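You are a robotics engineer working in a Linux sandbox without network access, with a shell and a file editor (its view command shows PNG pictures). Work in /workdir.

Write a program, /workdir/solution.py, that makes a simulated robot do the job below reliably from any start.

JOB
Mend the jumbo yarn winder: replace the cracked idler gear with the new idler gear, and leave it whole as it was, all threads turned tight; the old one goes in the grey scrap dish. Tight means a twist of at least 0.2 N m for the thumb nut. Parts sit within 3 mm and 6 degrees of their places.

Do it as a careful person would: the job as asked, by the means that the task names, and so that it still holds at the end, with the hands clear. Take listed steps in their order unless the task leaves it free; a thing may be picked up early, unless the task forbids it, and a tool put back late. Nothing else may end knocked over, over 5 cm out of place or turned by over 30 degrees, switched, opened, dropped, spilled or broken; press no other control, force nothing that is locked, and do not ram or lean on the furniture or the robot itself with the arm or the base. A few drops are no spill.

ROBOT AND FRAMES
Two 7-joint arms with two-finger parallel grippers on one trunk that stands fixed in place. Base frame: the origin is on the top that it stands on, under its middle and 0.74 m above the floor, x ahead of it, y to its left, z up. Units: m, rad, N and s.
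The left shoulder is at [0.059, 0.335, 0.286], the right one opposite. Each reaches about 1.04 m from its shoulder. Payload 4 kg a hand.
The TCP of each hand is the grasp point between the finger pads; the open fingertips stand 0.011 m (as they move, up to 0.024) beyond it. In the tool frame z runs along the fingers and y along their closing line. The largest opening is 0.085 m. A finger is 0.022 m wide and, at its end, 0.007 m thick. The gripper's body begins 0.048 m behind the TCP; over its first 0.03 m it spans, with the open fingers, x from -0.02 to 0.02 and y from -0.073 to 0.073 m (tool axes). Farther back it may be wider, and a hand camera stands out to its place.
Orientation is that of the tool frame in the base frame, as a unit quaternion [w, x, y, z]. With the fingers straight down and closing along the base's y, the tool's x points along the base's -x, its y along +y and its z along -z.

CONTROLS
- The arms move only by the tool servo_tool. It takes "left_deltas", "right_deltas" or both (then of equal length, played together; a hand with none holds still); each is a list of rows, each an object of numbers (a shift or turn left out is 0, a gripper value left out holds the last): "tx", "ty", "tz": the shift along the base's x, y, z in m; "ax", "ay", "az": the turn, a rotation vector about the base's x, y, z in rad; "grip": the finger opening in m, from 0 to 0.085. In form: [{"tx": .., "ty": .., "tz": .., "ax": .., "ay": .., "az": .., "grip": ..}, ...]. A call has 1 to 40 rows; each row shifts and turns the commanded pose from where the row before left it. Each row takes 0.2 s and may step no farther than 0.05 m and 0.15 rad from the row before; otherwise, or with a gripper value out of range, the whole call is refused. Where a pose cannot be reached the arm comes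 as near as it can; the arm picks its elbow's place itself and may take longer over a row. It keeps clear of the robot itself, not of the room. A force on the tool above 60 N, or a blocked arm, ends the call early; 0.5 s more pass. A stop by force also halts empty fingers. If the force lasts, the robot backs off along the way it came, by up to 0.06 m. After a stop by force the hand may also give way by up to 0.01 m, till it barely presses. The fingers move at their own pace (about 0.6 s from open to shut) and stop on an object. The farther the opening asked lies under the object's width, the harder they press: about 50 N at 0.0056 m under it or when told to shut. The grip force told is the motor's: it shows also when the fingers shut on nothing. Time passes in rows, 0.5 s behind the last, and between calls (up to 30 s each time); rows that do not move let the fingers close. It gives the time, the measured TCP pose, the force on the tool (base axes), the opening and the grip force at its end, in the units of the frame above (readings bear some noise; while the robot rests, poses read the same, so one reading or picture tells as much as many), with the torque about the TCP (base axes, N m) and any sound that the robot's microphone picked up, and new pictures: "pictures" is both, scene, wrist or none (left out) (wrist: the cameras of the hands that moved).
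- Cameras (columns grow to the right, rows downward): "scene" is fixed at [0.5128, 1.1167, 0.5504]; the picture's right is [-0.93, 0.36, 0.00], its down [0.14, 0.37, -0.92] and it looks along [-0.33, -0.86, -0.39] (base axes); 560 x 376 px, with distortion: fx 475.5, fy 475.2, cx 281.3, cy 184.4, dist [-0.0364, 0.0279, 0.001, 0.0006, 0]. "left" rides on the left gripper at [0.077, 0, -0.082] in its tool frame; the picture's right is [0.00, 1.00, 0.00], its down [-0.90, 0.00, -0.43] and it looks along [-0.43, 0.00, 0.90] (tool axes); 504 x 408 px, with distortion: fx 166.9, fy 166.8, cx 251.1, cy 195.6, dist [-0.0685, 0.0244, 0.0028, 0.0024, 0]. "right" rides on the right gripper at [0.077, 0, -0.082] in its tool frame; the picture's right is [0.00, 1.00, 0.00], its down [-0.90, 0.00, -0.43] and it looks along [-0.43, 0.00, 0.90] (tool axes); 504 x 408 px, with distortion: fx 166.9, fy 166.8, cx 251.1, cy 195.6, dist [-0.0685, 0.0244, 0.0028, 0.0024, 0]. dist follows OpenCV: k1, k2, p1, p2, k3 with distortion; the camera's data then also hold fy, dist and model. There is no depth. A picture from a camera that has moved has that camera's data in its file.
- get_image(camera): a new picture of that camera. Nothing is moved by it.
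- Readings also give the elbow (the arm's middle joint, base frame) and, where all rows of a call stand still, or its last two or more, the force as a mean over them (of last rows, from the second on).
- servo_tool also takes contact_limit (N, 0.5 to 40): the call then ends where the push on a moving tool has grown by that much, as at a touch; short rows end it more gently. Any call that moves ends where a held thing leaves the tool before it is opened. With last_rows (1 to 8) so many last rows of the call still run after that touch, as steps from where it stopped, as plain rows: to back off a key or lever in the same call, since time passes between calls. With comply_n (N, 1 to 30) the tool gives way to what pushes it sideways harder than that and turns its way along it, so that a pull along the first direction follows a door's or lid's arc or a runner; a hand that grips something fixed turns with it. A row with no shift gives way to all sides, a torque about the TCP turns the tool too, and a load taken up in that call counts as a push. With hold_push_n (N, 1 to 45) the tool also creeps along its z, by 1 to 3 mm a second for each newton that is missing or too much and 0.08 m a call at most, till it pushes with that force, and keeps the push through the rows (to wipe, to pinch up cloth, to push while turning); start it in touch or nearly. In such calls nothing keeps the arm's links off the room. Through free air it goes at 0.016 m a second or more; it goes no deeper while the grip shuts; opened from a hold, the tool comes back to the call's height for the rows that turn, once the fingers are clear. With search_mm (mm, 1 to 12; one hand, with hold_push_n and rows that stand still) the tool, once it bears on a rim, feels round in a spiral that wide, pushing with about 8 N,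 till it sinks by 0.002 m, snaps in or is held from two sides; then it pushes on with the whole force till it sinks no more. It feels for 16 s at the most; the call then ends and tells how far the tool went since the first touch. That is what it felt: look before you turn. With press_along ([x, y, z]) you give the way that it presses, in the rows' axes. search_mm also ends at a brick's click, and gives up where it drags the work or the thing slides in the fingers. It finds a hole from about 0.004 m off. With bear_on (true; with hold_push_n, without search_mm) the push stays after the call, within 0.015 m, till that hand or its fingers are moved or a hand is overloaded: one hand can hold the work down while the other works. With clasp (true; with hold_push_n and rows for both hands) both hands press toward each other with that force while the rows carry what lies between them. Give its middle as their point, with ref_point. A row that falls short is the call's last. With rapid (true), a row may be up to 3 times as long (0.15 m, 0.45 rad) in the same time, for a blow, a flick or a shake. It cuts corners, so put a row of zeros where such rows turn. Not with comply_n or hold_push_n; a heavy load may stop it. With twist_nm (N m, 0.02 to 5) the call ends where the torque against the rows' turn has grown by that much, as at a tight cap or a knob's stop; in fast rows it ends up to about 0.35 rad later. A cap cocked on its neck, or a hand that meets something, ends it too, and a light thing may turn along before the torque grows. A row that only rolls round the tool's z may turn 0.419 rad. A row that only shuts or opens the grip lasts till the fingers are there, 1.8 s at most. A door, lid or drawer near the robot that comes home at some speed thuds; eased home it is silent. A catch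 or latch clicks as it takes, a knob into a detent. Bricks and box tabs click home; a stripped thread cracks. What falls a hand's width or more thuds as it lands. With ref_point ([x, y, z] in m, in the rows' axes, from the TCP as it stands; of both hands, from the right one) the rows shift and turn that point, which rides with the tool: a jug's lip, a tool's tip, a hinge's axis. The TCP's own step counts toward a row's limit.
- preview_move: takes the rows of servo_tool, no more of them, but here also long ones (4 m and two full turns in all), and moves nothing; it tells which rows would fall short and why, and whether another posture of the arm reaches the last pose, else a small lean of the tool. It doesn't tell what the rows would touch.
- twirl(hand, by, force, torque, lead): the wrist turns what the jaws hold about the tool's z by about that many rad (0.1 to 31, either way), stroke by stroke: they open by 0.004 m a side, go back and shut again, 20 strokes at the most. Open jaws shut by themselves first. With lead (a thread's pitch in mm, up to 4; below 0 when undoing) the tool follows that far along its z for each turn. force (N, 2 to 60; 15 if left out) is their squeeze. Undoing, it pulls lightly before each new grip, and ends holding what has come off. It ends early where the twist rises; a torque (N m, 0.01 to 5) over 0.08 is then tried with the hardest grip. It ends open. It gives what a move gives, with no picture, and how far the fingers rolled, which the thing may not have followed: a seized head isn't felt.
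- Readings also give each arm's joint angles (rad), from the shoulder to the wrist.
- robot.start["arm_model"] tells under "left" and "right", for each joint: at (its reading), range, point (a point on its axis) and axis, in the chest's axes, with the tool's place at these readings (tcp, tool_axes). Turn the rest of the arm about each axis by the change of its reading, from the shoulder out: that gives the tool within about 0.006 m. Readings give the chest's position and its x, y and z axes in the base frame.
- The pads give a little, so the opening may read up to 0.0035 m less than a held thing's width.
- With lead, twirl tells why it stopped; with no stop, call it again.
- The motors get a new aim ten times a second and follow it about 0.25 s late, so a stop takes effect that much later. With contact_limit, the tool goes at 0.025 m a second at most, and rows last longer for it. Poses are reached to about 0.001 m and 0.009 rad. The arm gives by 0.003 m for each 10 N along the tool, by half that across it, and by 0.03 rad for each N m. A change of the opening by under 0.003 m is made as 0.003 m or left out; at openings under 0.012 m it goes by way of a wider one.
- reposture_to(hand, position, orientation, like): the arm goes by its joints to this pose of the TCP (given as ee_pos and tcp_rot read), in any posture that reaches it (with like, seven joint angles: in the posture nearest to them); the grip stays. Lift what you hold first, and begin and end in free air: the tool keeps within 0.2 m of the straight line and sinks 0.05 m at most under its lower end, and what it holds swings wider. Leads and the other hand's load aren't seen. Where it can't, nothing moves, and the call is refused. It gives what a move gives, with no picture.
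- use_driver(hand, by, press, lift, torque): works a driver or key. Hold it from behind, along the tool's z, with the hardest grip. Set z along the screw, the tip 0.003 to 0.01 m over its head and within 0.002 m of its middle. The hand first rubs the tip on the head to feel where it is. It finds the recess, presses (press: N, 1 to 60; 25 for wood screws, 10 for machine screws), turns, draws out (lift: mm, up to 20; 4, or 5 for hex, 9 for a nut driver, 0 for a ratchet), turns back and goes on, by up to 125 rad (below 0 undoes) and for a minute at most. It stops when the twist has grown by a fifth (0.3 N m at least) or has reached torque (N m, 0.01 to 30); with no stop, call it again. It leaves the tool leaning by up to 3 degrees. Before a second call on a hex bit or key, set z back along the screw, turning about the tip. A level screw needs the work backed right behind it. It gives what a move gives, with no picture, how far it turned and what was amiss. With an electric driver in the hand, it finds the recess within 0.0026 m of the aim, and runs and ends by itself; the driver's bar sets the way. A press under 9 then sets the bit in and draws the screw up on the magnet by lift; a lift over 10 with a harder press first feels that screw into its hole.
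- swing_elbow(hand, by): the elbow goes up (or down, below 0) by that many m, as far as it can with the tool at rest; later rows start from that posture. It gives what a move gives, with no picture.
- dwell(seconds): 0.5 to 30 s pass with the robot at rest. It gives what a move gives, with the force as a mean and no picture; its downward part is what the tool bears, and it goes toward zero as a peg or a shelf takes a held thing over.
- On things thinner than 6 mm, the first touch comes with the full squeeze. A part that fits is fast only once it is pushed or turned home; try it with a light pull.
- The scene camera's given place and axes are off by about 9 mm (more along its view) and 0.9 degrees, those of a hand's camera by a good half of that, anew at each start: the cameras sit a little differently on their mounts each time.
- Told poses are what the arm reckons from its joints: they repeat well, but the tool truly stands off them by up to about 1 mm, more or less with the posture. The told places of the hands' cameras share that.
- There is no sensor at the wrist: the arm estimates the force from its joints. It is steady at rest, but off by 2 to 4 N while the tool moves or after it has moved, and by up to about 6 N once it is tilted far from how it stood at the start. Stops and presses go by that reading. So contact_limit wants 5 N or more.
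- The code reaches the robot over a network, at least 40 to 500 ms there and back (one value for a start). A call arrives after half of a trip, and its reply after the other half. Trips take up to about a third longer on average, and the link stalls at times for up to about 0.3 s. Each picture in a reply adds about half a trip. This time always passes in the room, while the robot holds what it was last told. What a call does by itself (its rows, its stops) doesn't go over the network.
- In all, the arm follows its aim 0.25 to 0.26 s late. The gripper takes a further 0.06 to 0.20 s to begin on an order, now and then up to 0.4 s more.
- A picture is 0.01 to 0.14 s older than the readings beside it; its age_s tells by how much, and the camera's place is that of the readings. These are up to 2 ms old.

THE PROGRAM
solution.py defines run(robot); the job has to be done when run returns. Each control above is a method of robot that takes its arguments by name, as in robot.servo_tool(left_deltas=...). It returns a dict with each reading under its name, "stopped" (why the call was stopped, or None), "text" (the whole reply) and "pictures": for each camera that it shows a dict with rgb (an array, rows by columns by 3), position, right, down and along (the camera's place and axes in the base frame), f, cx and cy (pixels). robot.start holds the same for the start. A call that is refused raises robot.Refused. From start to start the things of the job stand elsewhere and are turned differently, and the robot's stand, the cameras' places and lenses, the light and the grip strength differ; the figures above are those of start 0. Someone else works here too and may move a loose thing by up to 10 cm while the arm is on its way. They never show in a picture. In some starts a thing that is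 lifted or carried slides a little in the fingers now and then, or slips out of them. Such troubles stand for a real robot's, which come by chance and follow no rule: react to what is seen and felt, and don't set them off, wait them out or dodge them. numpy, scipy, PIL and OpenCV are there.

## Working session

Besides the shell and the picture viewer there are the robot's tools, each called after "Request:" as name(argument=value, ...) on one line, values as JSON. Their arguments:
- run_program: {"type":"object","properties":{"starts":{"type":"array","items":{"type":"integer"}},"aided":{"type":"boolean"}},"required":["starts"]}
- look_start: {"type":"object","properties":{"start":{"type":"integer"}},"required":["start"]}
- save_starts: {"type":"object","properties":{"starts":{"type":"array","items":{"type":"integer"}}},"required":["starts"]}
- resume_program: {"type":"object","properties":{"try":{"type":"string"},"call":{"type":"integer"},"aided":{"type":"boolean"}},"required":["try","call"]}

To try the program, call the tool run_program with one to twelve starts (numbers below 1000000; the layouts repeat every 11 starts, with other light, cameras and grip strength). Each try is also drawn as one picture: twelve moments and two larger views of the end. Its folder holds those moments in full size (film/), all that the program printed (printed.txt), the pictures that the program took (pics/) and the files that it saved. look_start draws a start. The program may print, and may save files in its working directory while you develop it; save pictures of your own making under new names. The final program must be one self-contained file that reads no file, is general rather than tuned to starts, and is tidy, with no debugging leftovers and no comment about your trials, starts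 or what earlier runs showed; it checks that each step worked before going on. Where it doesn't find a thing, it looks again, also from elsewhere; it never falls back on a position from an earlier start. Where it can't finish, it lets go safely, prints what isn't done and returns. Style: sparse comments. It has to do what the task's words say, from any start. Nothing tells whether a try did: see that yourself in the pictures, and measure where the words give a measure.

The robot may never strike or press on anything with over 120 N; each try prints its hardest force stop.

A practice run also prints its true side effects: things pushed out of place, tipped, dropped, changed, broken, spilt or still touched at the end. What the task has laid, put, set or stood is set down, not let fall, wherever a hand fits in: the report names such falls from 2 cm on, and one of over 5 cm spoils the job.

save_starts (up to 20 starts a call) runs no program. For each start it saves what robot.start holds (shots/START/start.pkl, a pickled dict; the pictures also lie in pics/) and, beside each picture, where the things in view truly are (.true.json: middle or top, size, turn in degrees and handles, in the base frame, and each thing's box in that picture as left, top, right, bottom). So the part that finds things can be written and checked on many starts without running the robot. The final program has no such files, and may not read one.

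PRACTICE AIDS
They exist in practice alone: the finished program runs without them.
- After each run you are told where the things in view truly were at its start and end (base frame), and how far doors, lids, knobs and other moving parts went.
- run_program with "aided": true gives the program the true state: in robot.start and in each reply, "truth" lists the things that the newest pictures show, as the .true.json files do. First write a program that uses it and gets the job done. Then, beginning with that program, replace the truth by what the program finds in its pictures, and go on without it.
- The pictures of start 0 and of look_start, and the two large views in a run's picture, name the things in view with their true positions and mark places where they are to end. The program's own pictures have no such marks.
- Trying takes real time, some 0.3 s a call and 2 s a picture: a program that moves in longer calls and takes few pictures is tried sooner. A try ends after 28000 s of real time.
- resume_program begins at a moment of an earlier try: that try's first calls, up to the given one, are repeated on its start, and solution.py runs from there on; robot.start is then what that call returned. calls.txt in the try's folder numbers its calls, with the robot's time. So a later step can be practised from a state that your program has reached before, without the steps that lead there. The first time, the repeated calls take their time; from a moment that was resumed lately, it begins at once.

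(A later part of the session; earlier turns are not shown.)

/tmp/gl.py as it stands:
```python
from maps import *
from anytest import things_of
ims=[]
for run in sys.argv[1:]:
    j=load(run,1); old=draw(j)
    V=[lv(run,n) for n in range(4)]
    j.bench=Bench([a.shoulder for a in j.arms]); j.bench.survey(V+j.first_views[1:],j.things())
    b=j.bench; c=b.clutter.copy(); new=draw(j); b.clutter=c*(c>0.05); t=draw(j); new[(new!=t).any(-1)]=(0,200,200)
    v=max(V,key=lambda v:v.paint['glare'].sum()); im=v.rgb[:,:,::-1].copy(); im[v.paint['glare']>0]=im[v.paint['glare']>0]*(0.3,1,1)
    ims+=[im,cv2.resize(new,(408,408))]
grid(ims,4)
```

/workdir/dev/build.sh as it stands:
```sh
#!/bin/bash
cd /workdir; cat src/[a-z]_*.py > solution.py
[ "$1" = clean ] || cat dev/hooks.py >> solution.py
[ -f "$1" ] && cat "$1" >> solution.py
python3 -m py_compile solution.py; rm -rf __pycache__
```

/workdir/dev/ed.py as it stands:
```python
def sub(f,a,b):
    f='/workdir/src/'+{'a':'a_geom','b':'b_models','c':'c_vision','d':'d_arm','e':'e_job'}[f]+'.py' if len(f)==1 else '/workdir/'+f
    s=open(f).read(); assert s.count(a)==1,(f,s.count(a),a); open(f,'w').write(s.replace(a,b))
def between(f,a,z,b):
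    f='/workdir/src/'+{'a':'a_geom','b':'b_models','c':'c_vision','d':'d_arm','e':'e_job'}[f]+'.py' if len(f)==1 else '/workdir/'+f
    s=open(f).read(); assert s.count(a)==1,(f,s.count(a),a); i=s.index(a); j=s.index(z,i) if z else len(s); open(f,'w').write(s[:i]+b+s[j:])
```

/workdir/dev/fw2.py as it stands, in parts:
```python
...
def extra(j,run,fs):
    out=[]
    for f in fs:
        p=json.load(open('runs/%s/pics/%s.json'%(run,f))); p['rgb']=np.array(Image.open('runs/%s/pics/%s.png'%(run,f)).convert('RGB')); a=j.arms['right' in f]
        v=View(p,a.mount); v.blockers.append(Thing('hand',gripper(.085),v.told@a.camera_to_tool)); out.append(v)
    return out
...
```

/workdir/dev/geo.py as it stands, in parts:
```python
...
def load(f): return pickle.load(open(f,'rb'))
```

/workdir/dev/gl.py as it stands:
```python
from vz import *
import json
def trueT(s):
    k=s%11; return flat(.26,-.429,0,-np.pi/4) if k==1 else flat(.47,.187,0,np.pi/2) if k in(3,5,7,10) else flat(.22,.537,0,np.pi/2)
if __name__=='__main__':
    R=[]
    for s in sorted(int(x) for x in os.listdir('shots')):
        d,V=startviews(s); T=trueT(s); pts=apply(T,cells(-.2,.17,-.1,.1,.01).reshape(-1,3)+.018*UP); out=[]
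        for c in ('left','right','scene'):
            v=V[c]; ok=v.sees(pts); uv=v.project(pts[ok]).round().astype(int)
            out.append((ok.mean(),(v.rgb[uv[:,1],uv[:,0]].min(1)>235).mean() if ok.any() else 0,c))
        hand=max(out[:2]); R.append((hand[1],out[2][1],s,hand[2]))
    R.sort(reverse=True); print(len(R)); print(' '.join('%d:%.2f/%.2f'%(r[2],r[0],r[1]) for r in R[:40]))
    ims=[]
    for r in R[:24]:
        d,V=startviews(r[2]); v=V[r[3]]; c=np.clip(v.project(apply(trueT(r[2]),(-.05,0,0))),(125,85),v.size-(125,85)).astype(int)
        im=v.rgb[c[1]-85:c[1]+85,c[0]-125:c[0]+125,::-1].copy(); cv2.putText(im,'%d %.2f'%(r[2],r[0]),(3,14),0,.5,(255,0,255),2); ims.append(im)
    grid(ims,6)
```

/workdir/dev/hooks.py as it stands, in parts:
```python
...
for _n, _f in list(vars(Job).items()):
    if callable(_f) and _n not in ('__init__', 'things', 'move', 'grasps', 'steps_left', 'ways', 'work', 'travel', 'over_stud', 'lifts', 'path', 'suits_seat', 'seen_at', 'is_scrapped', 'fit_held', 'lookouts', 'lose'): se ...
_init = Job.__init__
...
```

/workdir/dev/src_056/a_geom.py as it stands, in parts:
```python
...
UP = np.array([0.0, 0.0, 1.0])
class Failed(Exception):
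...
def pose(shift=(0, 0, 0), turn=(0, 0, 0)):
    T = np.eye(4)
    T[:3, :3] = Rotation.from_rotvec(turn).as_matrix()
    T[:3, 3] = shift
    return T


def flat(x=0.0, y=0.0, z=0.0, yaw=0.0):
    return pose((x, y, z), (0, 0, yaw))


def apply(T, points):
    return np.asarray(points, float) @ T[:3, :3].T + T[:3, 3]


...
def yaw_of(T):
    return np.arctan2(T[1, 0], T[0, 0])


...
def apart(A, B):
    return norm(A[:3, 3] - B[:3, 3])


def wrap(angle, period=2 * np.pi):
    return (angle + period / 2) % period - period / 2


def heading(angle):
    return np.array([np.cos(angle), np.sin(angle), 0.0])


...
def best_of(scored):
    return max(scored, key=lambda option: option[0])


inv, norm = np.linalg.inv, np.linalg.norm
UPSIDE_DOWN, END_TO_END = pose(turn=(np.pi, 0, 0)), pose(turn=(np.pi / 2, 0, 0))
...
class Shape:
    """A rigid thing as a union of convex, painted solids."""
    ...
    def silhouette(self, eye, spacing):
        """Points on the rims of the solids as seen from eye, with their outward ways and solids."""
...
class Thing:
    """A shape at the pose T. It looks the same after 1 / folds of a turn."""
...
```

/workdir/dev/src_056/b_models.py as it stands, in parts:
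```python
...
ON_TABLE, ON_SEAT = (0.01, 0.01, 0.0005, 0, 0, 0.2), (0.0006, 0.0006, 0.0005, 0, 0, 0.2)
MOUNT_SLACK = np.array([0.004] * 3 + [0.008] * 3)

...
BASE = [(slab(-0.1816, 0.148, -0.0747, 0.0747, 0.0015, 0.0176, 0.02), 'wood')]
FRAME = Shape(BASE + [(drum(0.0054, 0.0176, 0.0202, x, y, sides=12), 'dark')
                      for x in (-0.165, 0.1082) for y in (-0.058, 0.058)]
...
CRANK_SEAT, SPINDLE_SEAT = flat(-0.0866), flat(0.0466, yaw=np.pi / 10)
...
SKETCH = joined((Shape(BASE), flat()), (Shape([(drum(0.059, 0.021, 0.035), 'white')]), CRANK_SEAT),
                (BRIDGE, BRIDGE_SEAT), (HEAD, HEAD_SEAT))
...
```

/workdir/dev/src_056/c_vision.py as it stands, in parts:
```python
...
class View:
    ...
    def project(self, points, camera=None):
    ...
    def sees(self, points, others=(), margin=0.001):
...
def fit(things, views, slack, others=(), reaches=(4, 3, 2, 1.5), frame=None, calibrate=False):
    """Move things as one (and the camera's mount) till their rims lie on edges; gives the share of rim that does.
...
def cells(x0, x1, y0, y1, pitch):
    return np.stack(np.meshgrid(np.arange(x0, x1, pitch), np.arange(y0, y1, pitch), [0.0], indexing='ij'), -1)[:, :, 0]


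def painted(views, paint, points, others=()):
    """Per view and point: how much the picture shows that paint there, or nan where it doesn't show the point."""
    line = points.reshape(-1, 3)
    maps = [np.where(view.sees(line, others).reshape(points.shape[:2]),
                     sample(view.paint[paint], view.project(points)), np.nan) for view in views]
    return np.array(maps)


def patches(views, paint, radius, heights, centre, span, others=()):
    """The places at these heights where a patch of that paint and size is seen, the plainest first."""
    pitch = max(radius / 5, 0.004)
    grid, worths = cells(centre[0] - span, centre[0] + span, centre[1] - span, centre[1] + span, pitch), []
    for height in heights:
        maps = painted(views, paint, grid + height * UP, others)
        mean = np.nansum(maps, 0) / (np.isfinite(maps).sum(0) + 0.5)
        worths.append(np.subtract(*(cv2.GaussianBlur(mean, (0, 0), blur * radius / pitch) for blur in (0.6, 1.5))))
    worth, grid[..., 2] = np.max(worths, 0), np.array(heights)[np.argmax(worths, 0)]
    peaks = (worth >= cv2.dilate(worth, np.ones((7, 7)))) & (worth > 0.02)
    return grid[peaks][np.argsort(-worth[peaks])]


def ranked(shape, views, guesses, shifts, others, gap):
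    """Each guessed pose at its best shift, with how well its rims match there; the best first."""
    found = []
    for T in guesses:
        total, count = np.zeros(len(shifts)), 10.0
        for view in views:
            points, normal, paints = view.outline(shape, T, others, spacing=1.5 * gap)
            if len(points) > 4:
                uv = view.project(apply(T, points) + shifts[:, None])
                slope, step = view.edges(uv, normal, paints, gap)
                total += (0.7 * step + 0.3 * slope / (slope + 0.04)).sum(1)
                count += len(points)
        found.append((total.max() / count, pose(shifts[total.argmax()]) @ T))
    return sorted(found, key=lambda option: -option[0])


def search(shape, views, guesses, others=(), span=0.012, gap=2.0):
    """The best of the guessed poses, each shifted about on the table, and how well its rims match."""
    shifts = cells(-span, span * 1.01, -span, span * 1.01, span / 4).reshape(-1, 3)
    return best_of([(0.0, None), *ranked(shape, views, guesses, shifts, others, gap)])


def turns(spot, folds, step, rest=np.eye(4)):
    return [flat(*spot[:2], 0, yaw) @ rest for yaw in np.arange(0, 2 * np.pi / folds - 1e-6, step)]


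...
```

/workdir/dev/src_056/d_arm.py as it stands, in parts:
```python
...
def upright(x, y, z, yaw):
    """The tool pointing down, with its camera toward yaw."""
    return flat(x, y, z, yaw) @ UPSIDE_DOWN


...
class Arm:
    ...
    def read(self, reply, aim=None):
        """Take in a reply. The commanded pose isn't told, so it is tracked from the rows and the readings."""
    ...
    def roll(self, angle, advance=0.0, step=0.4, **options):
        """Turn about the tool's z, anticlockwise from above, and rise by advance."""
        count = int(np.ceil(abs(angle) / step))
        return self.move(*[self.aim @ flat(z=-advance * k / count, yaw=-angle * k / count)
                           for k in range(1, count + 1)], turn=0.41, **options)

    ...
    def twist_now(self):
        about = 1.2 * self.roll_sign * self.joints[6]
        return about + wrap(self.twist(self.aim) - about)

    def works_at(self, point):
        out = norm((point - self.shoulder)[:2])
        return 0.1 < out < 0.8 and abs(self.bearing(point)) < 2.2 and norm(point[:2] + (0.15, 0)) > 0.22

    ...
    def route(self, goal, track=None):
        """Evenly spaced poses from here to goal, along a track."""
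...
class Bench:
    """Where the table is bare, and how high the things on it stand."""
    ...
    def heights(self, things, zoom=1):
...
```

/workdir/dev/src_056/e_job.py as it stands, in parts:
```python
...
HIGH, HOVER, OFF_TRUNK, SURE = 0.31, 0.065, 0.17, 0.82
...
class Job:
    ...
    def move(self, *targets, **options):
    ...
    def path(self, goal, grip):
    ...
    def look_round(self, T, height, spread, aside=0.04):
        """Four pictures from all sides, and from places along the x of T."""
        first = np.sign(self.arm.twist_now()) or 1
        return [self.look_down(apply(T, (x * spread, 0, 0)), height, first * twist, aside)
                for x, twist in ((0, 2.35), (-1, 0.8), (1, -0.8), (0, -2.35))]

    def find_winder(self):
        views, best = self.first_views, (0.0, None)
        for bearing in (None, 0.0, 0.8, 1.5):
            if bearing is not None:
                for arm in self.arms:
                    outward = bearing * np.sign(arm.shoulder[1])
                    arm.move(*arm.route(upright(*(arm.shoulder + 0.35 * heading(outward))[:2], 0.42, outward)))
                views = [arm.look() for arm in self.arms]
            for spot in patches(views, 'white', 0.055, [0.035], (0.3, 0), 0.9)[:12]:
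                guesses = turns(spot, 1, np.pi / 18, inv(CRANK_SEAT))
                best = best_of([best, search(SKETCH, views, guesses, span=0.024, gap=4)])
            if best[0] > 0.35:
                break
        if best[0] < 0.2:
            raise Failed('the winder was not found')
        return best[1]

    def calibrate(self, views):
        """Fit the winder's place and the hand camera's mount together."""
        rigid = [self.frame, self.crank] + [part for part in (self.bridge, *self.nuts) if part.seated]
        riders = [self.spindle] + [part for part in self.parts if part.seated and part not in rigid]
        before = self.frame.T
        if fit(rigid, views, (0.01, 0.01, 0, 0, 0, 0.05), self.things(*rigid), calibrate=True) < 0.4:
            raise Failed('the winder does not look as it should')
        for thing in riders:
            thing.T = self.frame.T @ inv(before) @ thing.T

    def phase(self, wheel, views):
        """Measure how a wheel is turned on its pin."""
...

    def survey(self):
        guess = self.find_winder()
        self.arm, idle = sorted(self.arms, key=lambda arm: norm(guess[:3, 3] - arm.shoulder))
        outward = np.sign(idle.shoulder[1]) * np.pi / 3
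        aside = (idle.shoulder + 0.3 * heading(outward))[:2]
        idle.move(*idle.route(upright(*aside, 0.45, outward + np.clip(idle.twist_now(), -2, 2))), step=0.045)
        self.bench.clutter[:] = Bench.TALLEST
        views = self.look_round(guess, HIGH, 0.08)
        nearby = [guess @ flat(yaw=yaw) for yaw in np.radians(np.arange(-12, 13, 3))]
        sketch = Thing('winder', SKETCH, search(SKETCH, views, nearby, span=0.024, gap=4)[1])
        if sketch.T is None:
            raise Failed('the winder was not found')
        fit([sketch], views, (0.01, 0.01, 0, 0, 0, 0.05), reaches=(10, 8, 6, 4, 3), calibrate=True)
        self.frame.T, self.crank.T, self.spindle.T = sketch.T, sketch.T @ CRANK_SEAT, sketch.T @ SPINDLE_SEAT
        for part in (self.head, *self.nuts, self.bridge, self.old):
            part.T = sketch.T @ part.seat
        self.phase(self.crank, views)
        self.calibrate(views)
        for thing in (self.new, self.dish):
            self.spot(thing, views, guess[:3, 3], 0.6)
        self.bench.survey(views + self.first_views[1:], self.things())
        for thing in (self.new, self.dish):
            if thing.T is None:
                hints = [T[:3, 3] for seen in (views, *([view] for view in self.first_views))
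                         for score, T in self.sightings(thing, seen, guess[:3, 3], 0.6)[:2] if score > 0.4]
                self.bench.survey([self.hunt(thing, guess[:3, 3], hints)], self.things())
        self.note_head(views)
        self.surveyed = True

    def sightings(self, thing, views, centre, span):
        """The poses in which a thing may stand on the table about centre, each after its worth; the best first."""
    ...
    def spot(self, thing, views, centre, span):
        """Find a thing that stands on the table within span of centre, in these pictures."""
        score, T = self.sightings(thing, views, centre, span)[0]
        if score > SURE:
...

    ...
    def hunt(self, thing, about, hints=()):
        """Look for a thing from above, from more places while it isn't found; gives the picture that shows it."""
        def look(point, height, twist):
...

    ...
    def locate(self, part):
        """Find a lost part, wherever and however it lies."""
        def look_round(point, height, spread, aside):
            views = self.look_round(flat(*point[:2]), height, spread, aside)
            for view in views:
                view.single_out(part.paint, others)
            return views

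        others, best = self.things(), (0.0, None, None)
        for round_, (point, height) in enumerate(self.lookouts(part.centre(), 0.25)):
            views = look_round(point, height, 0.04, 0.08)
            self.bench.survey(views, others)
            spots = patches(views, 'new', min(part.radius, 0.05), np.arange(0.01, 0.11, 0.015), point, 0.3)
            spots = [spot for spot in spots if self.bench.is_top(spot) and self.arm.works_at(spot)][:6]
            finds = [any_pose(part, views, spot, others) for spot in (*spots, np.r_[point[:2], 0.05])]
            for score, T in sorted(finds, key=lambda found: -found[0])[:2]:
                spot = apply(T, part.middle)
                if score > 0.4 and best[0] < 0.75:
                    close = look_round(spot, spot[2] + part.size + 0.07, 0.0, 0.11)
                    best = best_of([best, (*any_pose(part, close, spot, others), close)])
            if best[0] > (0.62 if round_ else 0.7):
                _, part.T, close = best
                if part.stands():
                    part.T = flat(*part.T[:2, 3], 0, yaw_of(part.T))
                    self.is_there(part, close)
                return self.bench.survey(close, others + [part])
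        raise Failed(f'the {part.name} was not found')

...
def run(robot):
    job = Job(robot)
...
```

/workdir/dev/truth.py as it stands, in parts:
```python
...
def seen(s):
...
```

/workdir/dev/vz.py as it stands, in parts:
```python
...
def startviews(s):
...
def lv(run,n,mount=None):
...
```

```bash
cd /workdir && cat dev/ed.py && cat > dev/_e.py <<'E'
from ed import *
between('c','def patches(','def ranked(','''def over_views(maps):
    return np.nansum(maps, 0) / (np.isfinite(maps).sum(0) + 0.5)


def peaks(worths):
    """In a stack of maps: the layers, rows and columns that stand out from their surroundings, the highest first."""
    worth = np.max(worths, 0)
    spots = np.argwhere((worth >= cv2.dilate(worth, np.ones((7, 7)))) & (worth > 0.02))
    return [(np.argmax(worths[:, i, j]), i, j) for i, j in sorted(spots, key=lambda spot: -worth[tuple(spot)])]


def patches(views, paint, radius, heights, centre, span, others=()):
    """The places at these heights where a patch of that paint and size is seen, the plainest first."""
    pitch = max(radius / 5, 0.004)
    grid, worths = cells(centre[0] - span, centre[0] + span, centre[1] - span, centre[1] + span, pitch), []
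    for height in heights:
        mean = over_views(painted(views, paint, grid + height * UP, others))
        worths.append(np.subtract(*(cv2.GaussianBlur(mean, (0, 0), blur * radius / pitch) for blur in (0.6, 1.5))))
    return [grid[i, j] + heights[k] * UP for k, i, j in peaks(np.array(worths))]


def plates(views):
    """The winder's poses in which its base plate's rim shows against the table, each after its worth."""
    pitch, yaws = 0.01, np.arange(18) * np.pi / 18
    grid = cells(-0.6, 1.2, -1.1, 1.1, pitch)
    wood, bare, table = (painted(views, paint, grid + 0.012 * UP) for paint in ('wood', 'bare', 'table'))
    inside, outside = over_views(wood * (1 - 0.7 * bare)), over_views(table)
    rim, out, _ = Shape(BASE).silhouette(10 * UP, 2 * pitch)
    pairs = np.stack([rim - 0.015 * out, rim + 0.015 * out], 1) - BASE_MIDDLE
    worths = np.array([np.mean([np.roll(inside, -a, (0, 1)) * np.roll(outside, -b, (0, 1))
                                for a, b in (apply(flat(yaw=yaw), pairs)[..., :2] / pitch).round().astype(int)], 0)
                       for yaw in yaws])
    return [(worths[k, i, j], flat(*grid[i, j], yaws[k]) @ pose(-BASE_MIDDLE)) for k, i, j in peaks(worths)]


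''')
sub('c','''def turns(spot''','''def winder_near(views, T, swing):
    """The winder's best pose with its base plate about where T has it, either way round, after how well it matches."""
    yaws = np.radians([half + yaw for half in (0, 180) for yaw in range(-swing, swing + 1, 3)])
    return search(SKETCH, views, [T @ pose(BASE_MIDDLE, yaw * UP) @ pose(-BASE_MIDDLE) for yaw in yaws], (), 0.024, 4)


def turns(spot''')
sub('b','''FRAME = Shape(''','''BASE_MIDDLE = BASE[0][0].mean(0) * (1, 1, 0)
FRAME = Shape(''')
between('e','    def find_winder(','    def calibrate(','''    def winder_guesses(self):
        """Where the winder seems to stand: in the first pictures, then in pictures from elsewhere."""
        views = self.first_views
        for bearing in (None, 0.0, 0.8, 1.5, 0.4):
            if bearing is not None:
                for arm in self.arms:
                    outward = bearing * np.sign(arm.shoulder[1])
                    arm.move(*arm.route(upright(*(arm.shoulder + 0.35 * heading(outward))[:2], 0.42, outward)))
                views = [arm.look() for arm in self.arms]
            finds = [(worth, *winder_near(views, T, 6)) for worth, T in plates(views)[:8]
                     if any(arm.works_at(T[:3, 3]) for arm in self.arms)]
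            worth, T = best_of([(0.0, None), *((worth + score, T) for worth, score, T in finds if score)])
            if worth > 0.4:
                yield T

    def find_winder(self):
        """Find the winder and choose the arm for it; gives pictures from all round it."""
        self.bench.clutter[:] = Bench.TALLEST
        for guess in self.winder_guesses():
            self.arm, idle = sorted(self.arms, key=lambda arm: norm(guess[:3, 3] - arm.shoulder))
            outward = np.sign(idle.shoulder[1]) * np.pi / 3
            aside = (idle.shoulder + 0.3 * heading(outward))[:2]
            idle.move(*idle.route(upright(*aside, 0.45, outward + np.clip(idle.twist_now(), -2, 2))), step=0.045)
            views = self.look_round(guess, HIGH, 0.08)
            score, T = winder_near(views, guess, 12)
            sketch = Thing('winder', SKETCH, T)
            if score and fit([sketch], views, ANY_PLACE, reaches=(10, 8, 6, 4, 3), calibrate=True) > 0.38:
                self.frame.T = sketch.T
                return views
            self.arm.mount[:] = 0
        raise Failed('the winder was not found')

''')
between('e','    def survey(','''        self.phase(self.crank, views)
        self.calibrate''','''    def survey(self):
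        views = self.find_winder()
        self.crank.T, self.spindle.T = self.frame.T @ CRANK_SEAT, self.frame.T @ SPINDLE_SEAT
        for part in (self.head, *self.nuts, self.bridge, self.old):
            part.T = self.frame.T @ part.seat
''')
sub('e','''        self.calibrate(views)
        for thing in (self.new, self.dish):
            self.spot(thing, views, guess[:3, 3], 0.6)''','''        self.calibrate(views)
        centre = self.frame.T[:3, 3]
        for thing in (self.new, self.dish):
            self.spot(thing, views, centre, 0.6)''')
sub('e','self.sightings(thing, seen, guess[:3, 3], 0.6)','self.sightings(thing, seen, centre, 0.6)')
sub('e','self.hunt(thing, guess[:3, 3], hints)','self.hunt(thing, centre, hints)')
sub('e','fit(rigid, views, (0.01, 0.01, 0, 0, 0, 0.05),','fit(rigid, views, ANY_PLACE,')
sub('b','''MOUNT_SLACK = ''','''ANY_PLACE, MOUNT_SLACK = (0.01, 0.01, 0, 0, 0, 0.05), ''')
E
dev/py dev/_e.py; grep -n "def survey" -A26 src/e_job.py
cat > dev/fw3.py <<'E'
from vz import *
from gl import trueT
from fw2 import extra
import types
from multiprocessing import Pool
def one(s):
    fs=None
    if isinstance(s,tuple): s,fs=s
    d=pickle.load(open(f'shots/{s}/start.pkl','rb')); j=Job(types.SimpleNamespace(start=d)); views=j.first_views
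    if fs: views=extra(j,'056_start%d'%s,fs)
    true=trueT(s); t=time.time()
    near=lambda T:norm(apply(T,BASE_MIDDLE)-apply(true,BASE_MIDDLE))
    ok=lambda T:T is not None and near(T)<.03 and abs(wrap(yaw_of(inv(true)@T),np.pi))<.2
    R=[(w,*winder_near(views,T,6)) for w,T in plates(views)[:8] if any(a.works_at(T[:3,3]) for a in j.arms)]
    R=[(w+a,T) for w,a,T in R if a]; b=best_of(R)[1]
    return s,max([a for a,T in R if ok(T)],default=0),max([a for a,T in R if not ok(T)],default=0),near(b)*1e3,abs(np.degrees(yaw_of(inv(true)@b))),time.time()-t
if __name__=='__main__':
    cv2.setNumThreads(1)
    S=[(2001,['005_left','006_right']),(2002,['005_left','006_right']),(2002,['010_left','011_right'])]+sorted(int(x) for x in os.listdir('shots'))
    with Pool(2) as p: R=np.array(p.map(one,S,1))
    print('mean',R[:,1:].mean(0).round(3),'max',R[:,1:].max(0).round(3)); print('\n'.join('%d: %.2f/%.2f  off %.0f mm %.0f deg'%tuple(r[:5]) for k,r in enumerate(R) if k<3 or r[1]<.6 or r[1]-r[2]<.15 or r[3]>22 or r[4]>7))
E
dev/py dev/fw3.py
```

```text
def sub(f,a,b):
    f='/workdir/src/'+{'a':'a_geom','b':'b_models','c':'c_vision','d':'d_arm','e':'e_job'}[f]+'.py' if len(f)==1 else '/workdir/'+f
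    s=open(f).read(); assert s.count(a)==1,(f,s.count(a),a); open(f,'w').write(s.replace(a,b))
def between(f,a,z,b):
    f='/workdir/src/'+{'a':'a_geom','b':'b_models','c':'c_vision','d':'d_arm','e':'e_job'}[f]+'.py' if len(f)==1 else '/workdir/'+f
    s=open(f).read(); assert s.count(a)==1,(f,s.count(a),a); i=s.index(a); j=s.index(z,i) if z else len(s); open(f,'w').write(s[:i]+b+s[j:])
208:    def survey(self):
209-        views = self.find_winder()
210-        self.crank.T, self.spindle.T = self.frame.T @ CRANK_SEAT, self.frame.T @ SPINDLE_SEAT
211-        for part in (self.head, *self.nuts, self.bridge, self.old):
212-            part.T = self.frame.T @ part.seat
213-        self.phase(self.crank, views)
214-        self.calibrate(views)
215-        centre = self.frame.T[:3, 3]
216-        for thing in (self.new, self.dish):
217-            self.spot(thing, views, centre, 0.6)
218-        self.bench.survey(views + self.first_views[1:], self.things())
219-        for thing in (self.new, self.dish):
220-            if thing.T is None:
221-                hints = [T[:3, 3] for seen in (views, *([view] for view in self.first_views))
222-                         for score, T in self.sightings(thing, seen, centre, 0.6)[:2] if score > 0.4]
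223-                self.bench.survey([self.hunt(thing, centre, hints)], self.things())
224-        self.note_head(views)
225-        self.surveyed = True
226-
227-    def sightings(self, thing, views, centre, span):
228-        """The poses in which a thing may stand on the table about centre, each after its worth; the best first."""
229-        others, ring, found = self.things(thing), drum(thing.radius + 0.012, 0, 0)[None], [(0.0, None)]
230-        spots = patches(views, thing.paint, min(thing.radius, 0.05), [thing.height / 2], centre, span, others)[:6]
231-        reach = max(0.012, thing.radius / 3)
232-        for spot in (centre, *spots):
233-            score, T = search(thing.shape, views, turns(spot, thing.folds, thing.fine_turn), others, reach, 2.5)
234-            if score and self.arm.works_at(T[:3, 3]) and FRAME.distance(apply(inv(self.frame.T) @ T, [0.01 * UP])) > 0:
mean [0.91  0.453 6.697 1.612 0.703] max [  1.144   0.643  24.918 177.      0.9  ]
2001: 0.62/0.46  off 10 mm 177 deg
2002: 0.47/0.41  off 9 mm 0 deg
2002: 0.55/0.35  off 4 mm 0 deg
317: 0.95/0.44  off 23 mm 0 deg
320: 0.69/0.42  off 25 mm 2 deg
2001: 0.51/0.46  off 12 mm 0 deg
2002: 0.59/0.40  off 5 mm 0 deg
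2010: 0.58/0.34  off 4 mm 3 deg
2061: 0.76/0.64  off 6 mm 0 deg
2064: 0.56/0.38  off 6 mm 0 deg
```

```bash
cd /workdir && cat > dev/fw4.py <<'E'
from vz import *
from gl import trueT
from multiprocessing import Pool
def one(run):
    s=int(run.split('start')[1]); m=np.zeros(6); views=[lv(run,n,m) for n in range(4)]
    true=trueT(s); t=time.time()
    near=lambda T:norm(apply(T,BASE_MIDDLE)-apply(true,BASE_MIDDLE))
    ok=lambda T:T is not None and near(T)<.03 and abs(yaw_of(inv(true)@T))<.2
    R=[]
    for w,T in plates(views)[:8]:
        for half in (0,180):
            yaws=np.radians([half+y for y in range(-6,7,3)])
            a,U=search(SKETCH, views, [T @ pose(BASE_MIDDLE, yaw * UP) @ pose(-BASE_MIDDLE) for yaw in yaws], (), 0.024, 4)
            if a: R.append((w+a,U))
    b=best_of(R)[1]; f=best_of([r for r in R if not ok(r[1])]); sh=[]
    for T in (b,f[1]):
        m[:]=0; sk=Thing('w',SKETCH,T); sh.append(fit([sk],views,ANY_PLACE,reaches=(10,8,6,4,3),calibrate=True)); sh.append(apart(sk.T,true)*1e3)
    return s,max([a for a,T in R if ok(T)],default=0),f[0],near(b)*1e3,abs(np.degrees(yaw_of(inv(true)@b))),*sh,time.time()-t
if __name__=='__main__':
    cv2.setNumThreads(1)
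    runs={r.split('start')[1]:r for r in sorted(os.listdir('runs')) if os.path.exists('runs/%s/v003.pkl'%r) and os.path.exists('runs/%s/ck00.pkl'%r) and r>'032' and 'fit winder [v0,v1' in open('runs/%s/log.txt'%r).read()}
    with Pool(2) as p: R=np.array(p.map(one,list(runs.values()),1))
    np.set_printoptions(suppress=True,linewidth=200)
    print(len(R),'mean',R[:,1:].mean(0).round(2),'\nmax',R[:,1:].max(0).round(2),'\nmin',R[:,1:].min(0).round(2)); print(R[np.argsort(R[:,1]-R[:,2])[:8]].round(2))
E
dev/py dev/fw4.py
```

```text
67 mean [ 1.13  0.96  1.43  0.12  0.71  0.82  0.62 33.69  1.37] 
max [ 1.32  1.13  6.2   2.    0.75  2.01  0.65 35.5   1.55] 
min [ 0.59  0.56  0.2   0.    0.51  0.12  0.42 32.29  1.18]
[[2002.      0.73    0.7     2.01    0.      0.51    0.33    0.42   33.2     1.26]
 [2001.      0.59    0.56    0.2     0.      0.58    0.63    0.5    34.28    1.2 ]
 [ 407.      1.17    1.07    0.2     0.      0.73    0.66    0.63   34.33    1.32]
 [ 430.      0.79    0.68    3.64    2.      0.68    1.87    0.59   35.13    1.29]
 [ 405.      0.95    0.84    5.8     0.      0.71    1.26    0.62   33.11    1.32]
 [ 400.      0.91    0.8     0.2     0.      0.7     0.4     0.61   33.09    1.36]
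 [ 200.      0.92    0.8     0.2     0.      0.7     0.45    0.62   33.99    1.31]
 [ 140.      1.13    1.01    0.2     0.      0.71    0.74    0.62   34.07    1.41]]
```

```bash
cd /workdir && cat > dev/_e.py <<'E'
from ed import *
between('c','def winder_near(','def turns(spot','''def winders(views):
    """The poses in which the winder may stand, each after its worth; the best first."""
    found = []
    for (worth, plate), half in product(plates(views)[:8], (0, np.pi)):
        guesses = [plate @ flat(yaw=half + yaw) @ pose(-BASE_MIDDLE) for yaw in np.linspace(-0.1, 0.1, 5)]
        score, T = search(SKETCH, views, guesses, span=0.024, gap=4)
        if score and worth + score > 0.4:
            found.append((worth + score, T))
    return best_first(found)


''')
sub('c','''flat(*grid[i, j], yaws[k]) @ pose(-BASE_MIDDLE)) for''','''flat(*grid[i, j], yaws[k])) for''')
sub('c','''"""The winder's poses in which its base plate's rim shows against the table, each after its worth."""''','''"""Where and how turned a rim like that of the winder's base shows against the table, each after its worth."""''')
sub('c','return sorted(found, key=lambda option: -option[0])','return best_first(found)')
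sub('e','return sorted(found, key=lambda option: -option[0])','return best_first(found)')
sub('e','sorted(finds, key=lambda found: -found[0])[:2]','best_first(finds)[:2]')
sub('a','''inv, norm = ''','''def best_first(scored):
    return sorted(scored, key=lambda option: -option[0])


inv, norm = ''')
between('e','''            finds = [(worth, *winder_near''','    def find_winder(','''            yield from [T for _, T in winders(views) if any(arm.works_at(T[:3, 3]) for arm in self.arms)][:1]

''')
between('e','    def find_winder(','    def calibrate(','''    def find_winder(self):
        """Find the winder and choose the arm for it; gives pictures from all round it."""
        def tried(worth, T):
            sketch, self.arm.mount[:] = Thing('winder', SKETCH, T), 0
            share = fit([sketch], views, ANY_PLACE, reaches=(10, 8, 6, 4, 3), calibrate=True)
            return worth + 2 * share, sketch.T, self.arm.mount.copy()

        self.bench.clutter[:] = Bench.TALLEST
        for guess in self.winder_guesses():
            self.arm, idle = sorted(self.arms, key=lambda arm: norm(guess[:3, 3] - arm.shoulder))
            outward = np.sign(idle.shoulder[1]) * np.pi / 3
            aside = (idle.shoulder + 0.3 * heading(outward))[:2]
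            idle.move(*idle.route(upright(*aside, 0.45, outward + np.clip(idle.twist_now(), -2, 2))), step=0.045)
            views = self.look_round(guess, HIGH, 0.08)
            finds = [tried(*found) for found in winders(views)[:3]]
            _, self.frame.T, self.arm.mount[:] = best_of([(1.3, None, 0), *finds])
            if self.frame.T is not None:
                return views
        raise Failed('the winder was not found')

''')
E
dev/py dev/_e.py
cat > dev/fw4.py <<'E'
from vz import *
from fw2 import extra
import types
for s,fs in ((2001,['016_right','020_right','024_right','028_right']),(2002,['019_left','023_left','027_left','030_left'])):
    d=pickle.load(open(f'shots/{s}/start.pkl','rb')); j=Job(types.SimpleNamespace(start=d)); views=extra(j,'056_start%d'%s,fs)
    print(s,[(round(w,2),T[:2,3].round(2),round(np.degrees(yaw_of(T)))) for w,T in winders(j.first_views)])
    for w,T in winders(views):
        views[0].mount[:]=0; sk=Thing('w',SKETCH,T); print('  ',w,T[:2,3],fit([sk],views,ANY_PLACE,reaches=(10,8,6,4,3),calibrate=True))
E
dev/py dev/fw4.py
```

```text
2001 [(np.float64(0.51), array([0.46, 0.18]), 90), (np.float64(0.47), array([0.47, 0.14]), -90), (np.float64(0.46), array([0.46, 0.22]), 90), (np.float64(0.46), array([0.47, 0.2 ]), -93), (np.float64(0.41), array([0.47, 0.09]), -87), (np.float64(0.4), array([0.47, 0.3 ]), -94)]
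2002 [(np.float64(0.59), array([0.22, 0.53]), 90), (np.float64(0.5), array([0.22, 0.5 ]), -90)]
```

```bash
cd /workdir && for r in 2001 2002; do awk '/> (is_there|sits|spot|keep_track|hunt)/{ctx=$4} /> (sight|take_hold|phase|calibrate|aim_at)/{if($4!="sightings")ctx=""} / fit /{ if(ctx!=""){for(i=1;i<=NF;i++) if($i=="share") s=$(i+1); if (s<0.62) printf "%s %s %s_%s %s; ", $1, ctx, $4,$5, s}}' runs/062_start$r/log.txt; echo; echo; grep -E "> (hunt|locate|recover)|!!" runs/062_start$r/log.txt | cut -c1-150; done
```

```text
28.1 spot new_gear 0.38; 28.1 spot new_gear 0.30; 243.2 is_there thumb_nut 0.60; 405.4 is_there cracked_gear 0.25; 422.3 spot scrap_dish 0.53; 422.3 spot scrap_dish 0.21; 431.4 is_there cracked_gear 0.52; 

26.4 spot new_gear 0.55; 26.4 spot scrap_dish 0.52; 26.4 spot scrap_dish 0.48; 383.2 is_there cracked_gear 0.30; 421.1 keep_track scrap_dish 0.46; 445.1 keep_track winding_head 0.59; 491.6 is_there new_gear 0.61; 877.8 is_there winding_head 0.59; 902.7 sits new_gear 0.56; 902.7 sits thumb_nut 0.59; 912.9 spot scrap_dish 0.53; 912.9 spot scrap_dish 0.52; 912.9 keep_track scrap_dish 0.52; 

 427.6 c200       !! fetch Anew()
 427.6 c200     !! fit_gear Anew()
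```

```bash
cd /workdir && cat > dev/gl2.py <<'E'
from vz import *
from gl import trueT
import json
R=[]
lo,hi=int(sys.argv[1]),int(sys.argv[2])
for s in sorted(int(x) for x in os.listdir('shots')):
    if not lo<=s<=hi: continue
    d,V=startviews(s); T=trueT(s); c='right' if s%11 in (1,) else 'left'
    pts=apply(T,cells(-.45,.3,-.12,.22,.01).reshape(-1,3))
    c=max(('left','right'),key=lambda c:V[c].sees(pts).mean()); v=V[c]; ok=v.sees(pts); uv=v.project(pts[ok]).round().astype(int); px=v.rgb[uv[:,1],uv[:,0]].astype(float)
    g=cv2.cvtColor(v.rgb,cv2.COLOR_RGB2GRAY).astype(np.float32); a,b=(cv2.GaussianBlur(g,(0,0),k) for k in (.7,2.)); sharp=np.percentile(np.hypot(*np.gradient(a)),99.5)/np.percentile(np.hypot(*np.gradient(b)),99.5)
    m=np.median(px,0)
    R.append(dict(s=s,c=c,sat=(px[:,1]>240).mean(),dark=-m[1],blur=-sharp,red=np.log(m[0]/m[1]),cyan=-np.log(m[0]/m[1]),blue=np.log(m[2]/m[1]),yel=-np.log(m[2]/m[1]),notable=-v.paint['table'][uv[:,1],uv[:,0]].mean()))
ims=[]; seen=set(); ran={int(r.split('start')[1]) for r in os.listdir('runs') if r>'040'}
for key,n in (('sat',10),('notable',6),('dark',4),('blur',2),('red',2),('cyan',2),('blue',2),('yel',2)):
    for r in [r for r in sorted(R,key=lambda r:-r[key]) if r['s'] not in seen|ran][:n]:
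        seen.add(r['s']); d,V=startviews(r['s']); v=V[r['c']]; c=np.clip(v.project(apply(trueT(r['s']),(-.1,0,0))),(150,85),v.size-(150,85)).astype(int)
        im=v.rgb[c[1]-85:c[1]+85,c[0]-150:c[0]+150,::-1].copy(); cv2.putText(im,'%d %s %.2f'%(r['s'],key,r[key]),(3,14),0,.5,(255,0,255),2); ims.append(im)
grid(ims,5)
E
dev/py dev/gl2.py 0 9999
```

```text
(no output)
```

View /tmp/m.png

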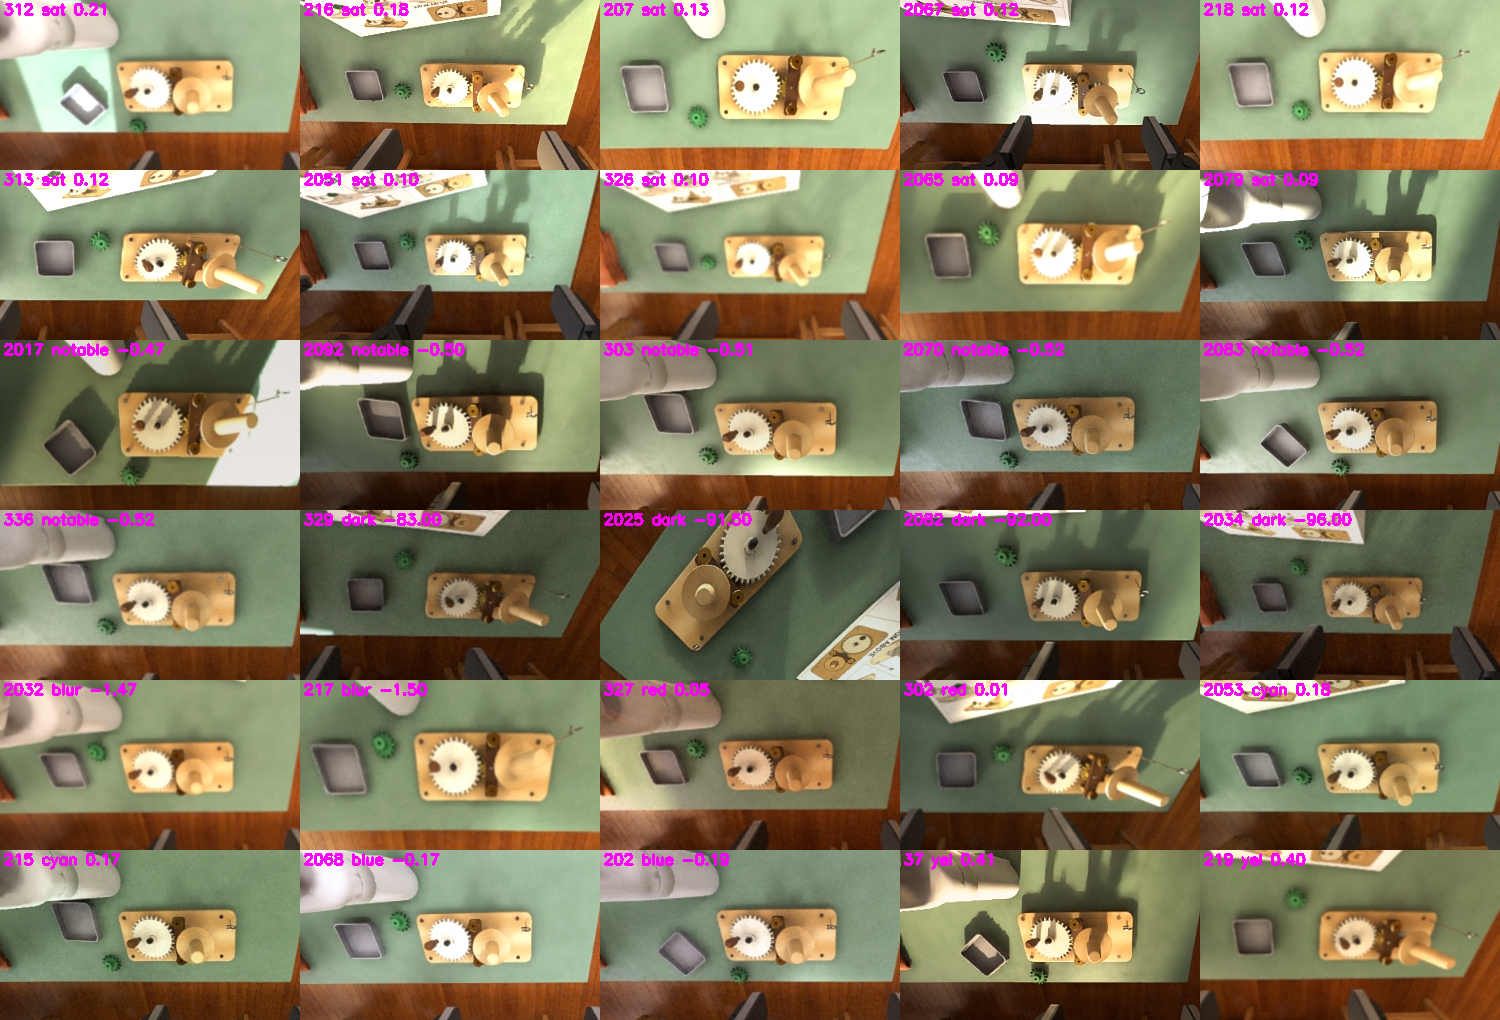

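```bash
cd /workdir && cat > /tmp/c.py <<'E'
import pickle,os,numpy as np,cv2
R=[]
for s in sorted(int(x) for x in os.listdir('shots')):
    d=pickle.load(open(f'shots/{s}/start.pkl','rb'))
    for c in ('left','right'):
        rgb=cv2.GaussianBlur(d['pictures'][c]['rgb'].astype(np.float32),(0,0),.7); g=rgb[...,1]; top=np.sort(g.ravel())[-100]
        m=g>top-12
        R.append((s,c=='left',top,m.mean(),*np.median(rgb[m],0),np.percentile(g[cv2.erode(np.uint8(g>top-30),np.ones((9,9)))>0],5) if m.mean()>.01 else 0))
R=np.array(R); np.set_printoptions(suppress=True,linewidth=200)
S=R[R[:,3]>.01]; print(len(S),np.percentile(S[:,2],[0,2,5,10,25,50])); print(S[np.argsort(S[:,2])[:14]].round(2)); print(np.percentile(R[:,2],[0,2,5,10,25,50]))
E
dev/py /tmp/c.py
```

```text
329 [190.96781921 216.72716431 227.58516541 232.70089111 245.4360199  254.89562988]
[[  32.      0.    190.97    0.05  204.92  182.43  159.96  169.97]
 [2091.      1.    205.13    0.04  215.04  196.51  180.61  183.57]
 [  18.      0.    205.45    0.02  212.66  196.28  173.91  179.46]
 [2042.      0.    210.78    0.06  219.17  205.98  188.21  197.04]
 [  29.      1.    215.02    0.01  223.32  205.02  179.73  188.95]
 [  37.      0.    216.37    0.02  212.13  208.66  187.63  198.43]
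 [2089.      1.    216.45    0.01  217.78  206.73  188.59  193.05]
 [ 309.      1.    216.94    0.03  224.04  210.51  189.09  195.86]
 [ 320.      1.    217.48    0.05  233.52  211.61  187.22  193.14]
 [  27.      0.    219.59    0.03  227.45  214.04  192.44  201.99]
 [2070.      1.    219.84    0.02  213.35  214.8   215.48  205.48]
 [ 208.      1.    220.23    0.04  228.06  213.39  187.53  193.75]
 [2010.      0.    221.24    0.04  216.71  216.17  188.6   204.25]
 [ 334.      1.    222.4     0.02  214.12  214.13  198.    210.48]]
[190.96781921 216.40597748 225.51773987 232.00854034 242.62227249 254.45639038]
```

```bash
cd /workdir && cat > /tmp/c.py <<'E'
import pickle,os,glob,numpy as np,cv2
for run in ('062_start2001','062_start2002','040_start212','040_start200'):
    out=[]
    for f in sorted(glob.glob('runs/%s/v*.pkl'%run))[:60:2]:
        rgb=cv2.GaussianBlur(pickle.load(open(f,'rb'))['pic']['rgb'].astype(np.float32),(0,0),.7); g=rgb[...,1]; top=np.sort(g.ravel())[-100]
        m=cv2.erode(np.uint8(rgb.min(2)>top-45),np.ones((15,15)))>0
        out.append('%d(%s)'%(top,'%d,%d'%tuple(np.percentile(g[m],[10,50])) if m.sum()>500 else ''))
    print(run,' '.join(out))
d=pickle.load(open('shots/2017/start.pkl','rb')); im=np.hstack([d['pictures'][c]['rgb'] for c in ('left','right')]+[pickle.load(open('shots/2010/start.pkl','rb'))['pictures']['right']['rgb']]); cv2.imwrite('/tmp/m.png',im[...,::-1])
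im=cv2.GaussianBlur(d['pictures']['left']['rgb'],(0,0),2); print(im[10:200:20,300:500:20,1], np.sort(im[...,1].ravel())[-100])
E
dev/py /tmp/c.py
```

```text
062_start2001 253(242,244) 254(250,251) 254(250,254) 254(253,254) 245() 236(224,226) 230(203,226) 246(229,232) 237(232,234) 254(253,254) 254(253,254) 129(105,121) 254(250,254) 254(240,244) 254(250,254) 254(248,253) 247(235,238) 241(225,229) 123() 243(228,231) 253(246,248) 254(245,249) 254(253,254) 254(230,254) 166() 254(252,254) 254(253,254) 254(253,254) 254(239,247)
062_start2002 254(253,254) 249(244,245) 244(239,240) 252(246,248) 254(253,254) 252(246,248) 254(253,254) 254(253,254) 251() 240(235,237) 254(250,252) 151() 254(253,254) 254(253,254) 245(241,243) 242(235,237) 254(250,252) 254(253,254) 250() 242(235,237) 254(253,254) 118(105,110) 254(251,253) 241(236,238) 244(238,241) 239(233,235) 254(253,254) 240(234,236) 254(253,254) 231(226,228)
040_start212 254(252,254) 254(252,253) 254(252,254) 254(229,253) 247(214,242) 254(253,254) 254(253,254) 254(253,254) 254() 254(253,254) 254(248,254) 254(253,254) 248(241,245) 254(252,254) 188() 254(253,254) 254(253,254) 254(250,254) 254(240,244) 254(253,254) 254(253,254) 254(243,247) 254(253,254) 254(250,253) 254(253,254) 254(253,254) 252(242,249) 179() 253(244,251) 235()
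040_start200 254(253,254) 251(247,248) 254() 254(253,254) 254(245,253) 227() 254(254,254) 254(254,254) 254() 254() 254() 254(251,252) 254(254,254) 239() 253() 254(254,254) 254() 253() 252(243,245) 252() 177(156,167) 244() 213(193,196) 247() 254() 247() 198(180,189) 254() 254(253,254) 241(238,239)
[[100 104 114  72 120 222 222 222 194  51]
 [ 84 112  96  75 223 222 222 223  52  46]
 [ 67  71  68 123 224 224 224 188  48  45]
 [ 56  60  63 224 225 224 225  53  46  48]
 [ 52  89 138 212 225 225 219  49  44  44]
 [129 197 209 226 226 226  67  45  45  46]
 [139 117 227 228 228 228  49  45  35  35]
 [121 229 228 229 229 177  42  40  41  35]
 [135 218 221 224 223  48  38  35  32  36]
 [ 37  40  41  40  41  40  38  40  37  35]] 230
```

View /tmp/m.png

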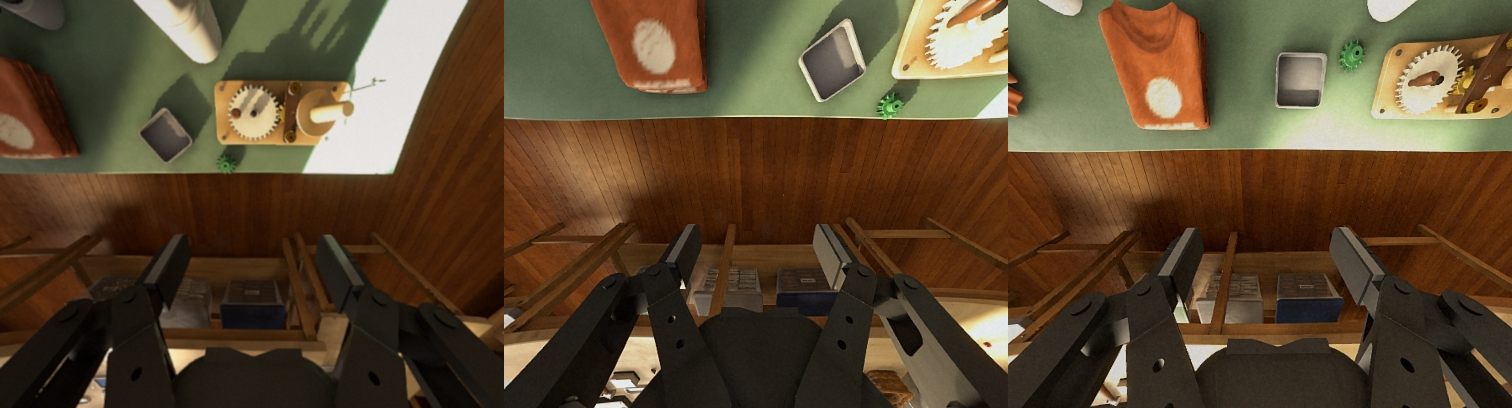

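```bash
cd /workdir && cat > dev/_e.py <<'E'
from ed import *
between('c',"        self.paint['wood'] = np.maximum(","        self.hollow",'''        white = max(g.max(), 220)  # sunlight bleaches things to this
        blown = np.float32(g > white - 17)
        self.paint['wood'] = np.maximum(self.paint['wood'], np.clip((r - white + 30) / 10, 0, 1))
        self.paint['bare'] = np.maximum(self.paint['table'] > 0.3, blown)
        self.paint['tinted'] = np.maximum(self.paint['table'], (np.abs(tone[..., :2] + (0.1, 0.38)) < 0.25).all(-1))
        self.paint['glare'] = cv2.dilate(cv2.erode(blown, np.ones((19, 19))), np.ones((27, 27)))
''')
E
dev/py dev/_e.py; sed -i "s/'lookouts', 'lose')/'lookouts', 'lose', 'winder_guesses')/" dev/hooks.py; dev/build.sh; dev/py dev/fw4.py
```

```text
2001 [(np.float64(0.51), array([0.46, 0.18]), 90), (np.float64(0.47), array([0.47, 0.14]), -90), (np.float64(0.47), array([0.47, 0.2 ]), 90), (np.float64(0.45), array([0.46, 0.21]), -93), (np.float64(0.41), array([0.47, 0.3 ]), -94)]
2002 [(np.float64(0.58), array([0.22, 0.53]), 90), (np.float64(0.5), array([0.22, 0.5 ]), -90)]
```

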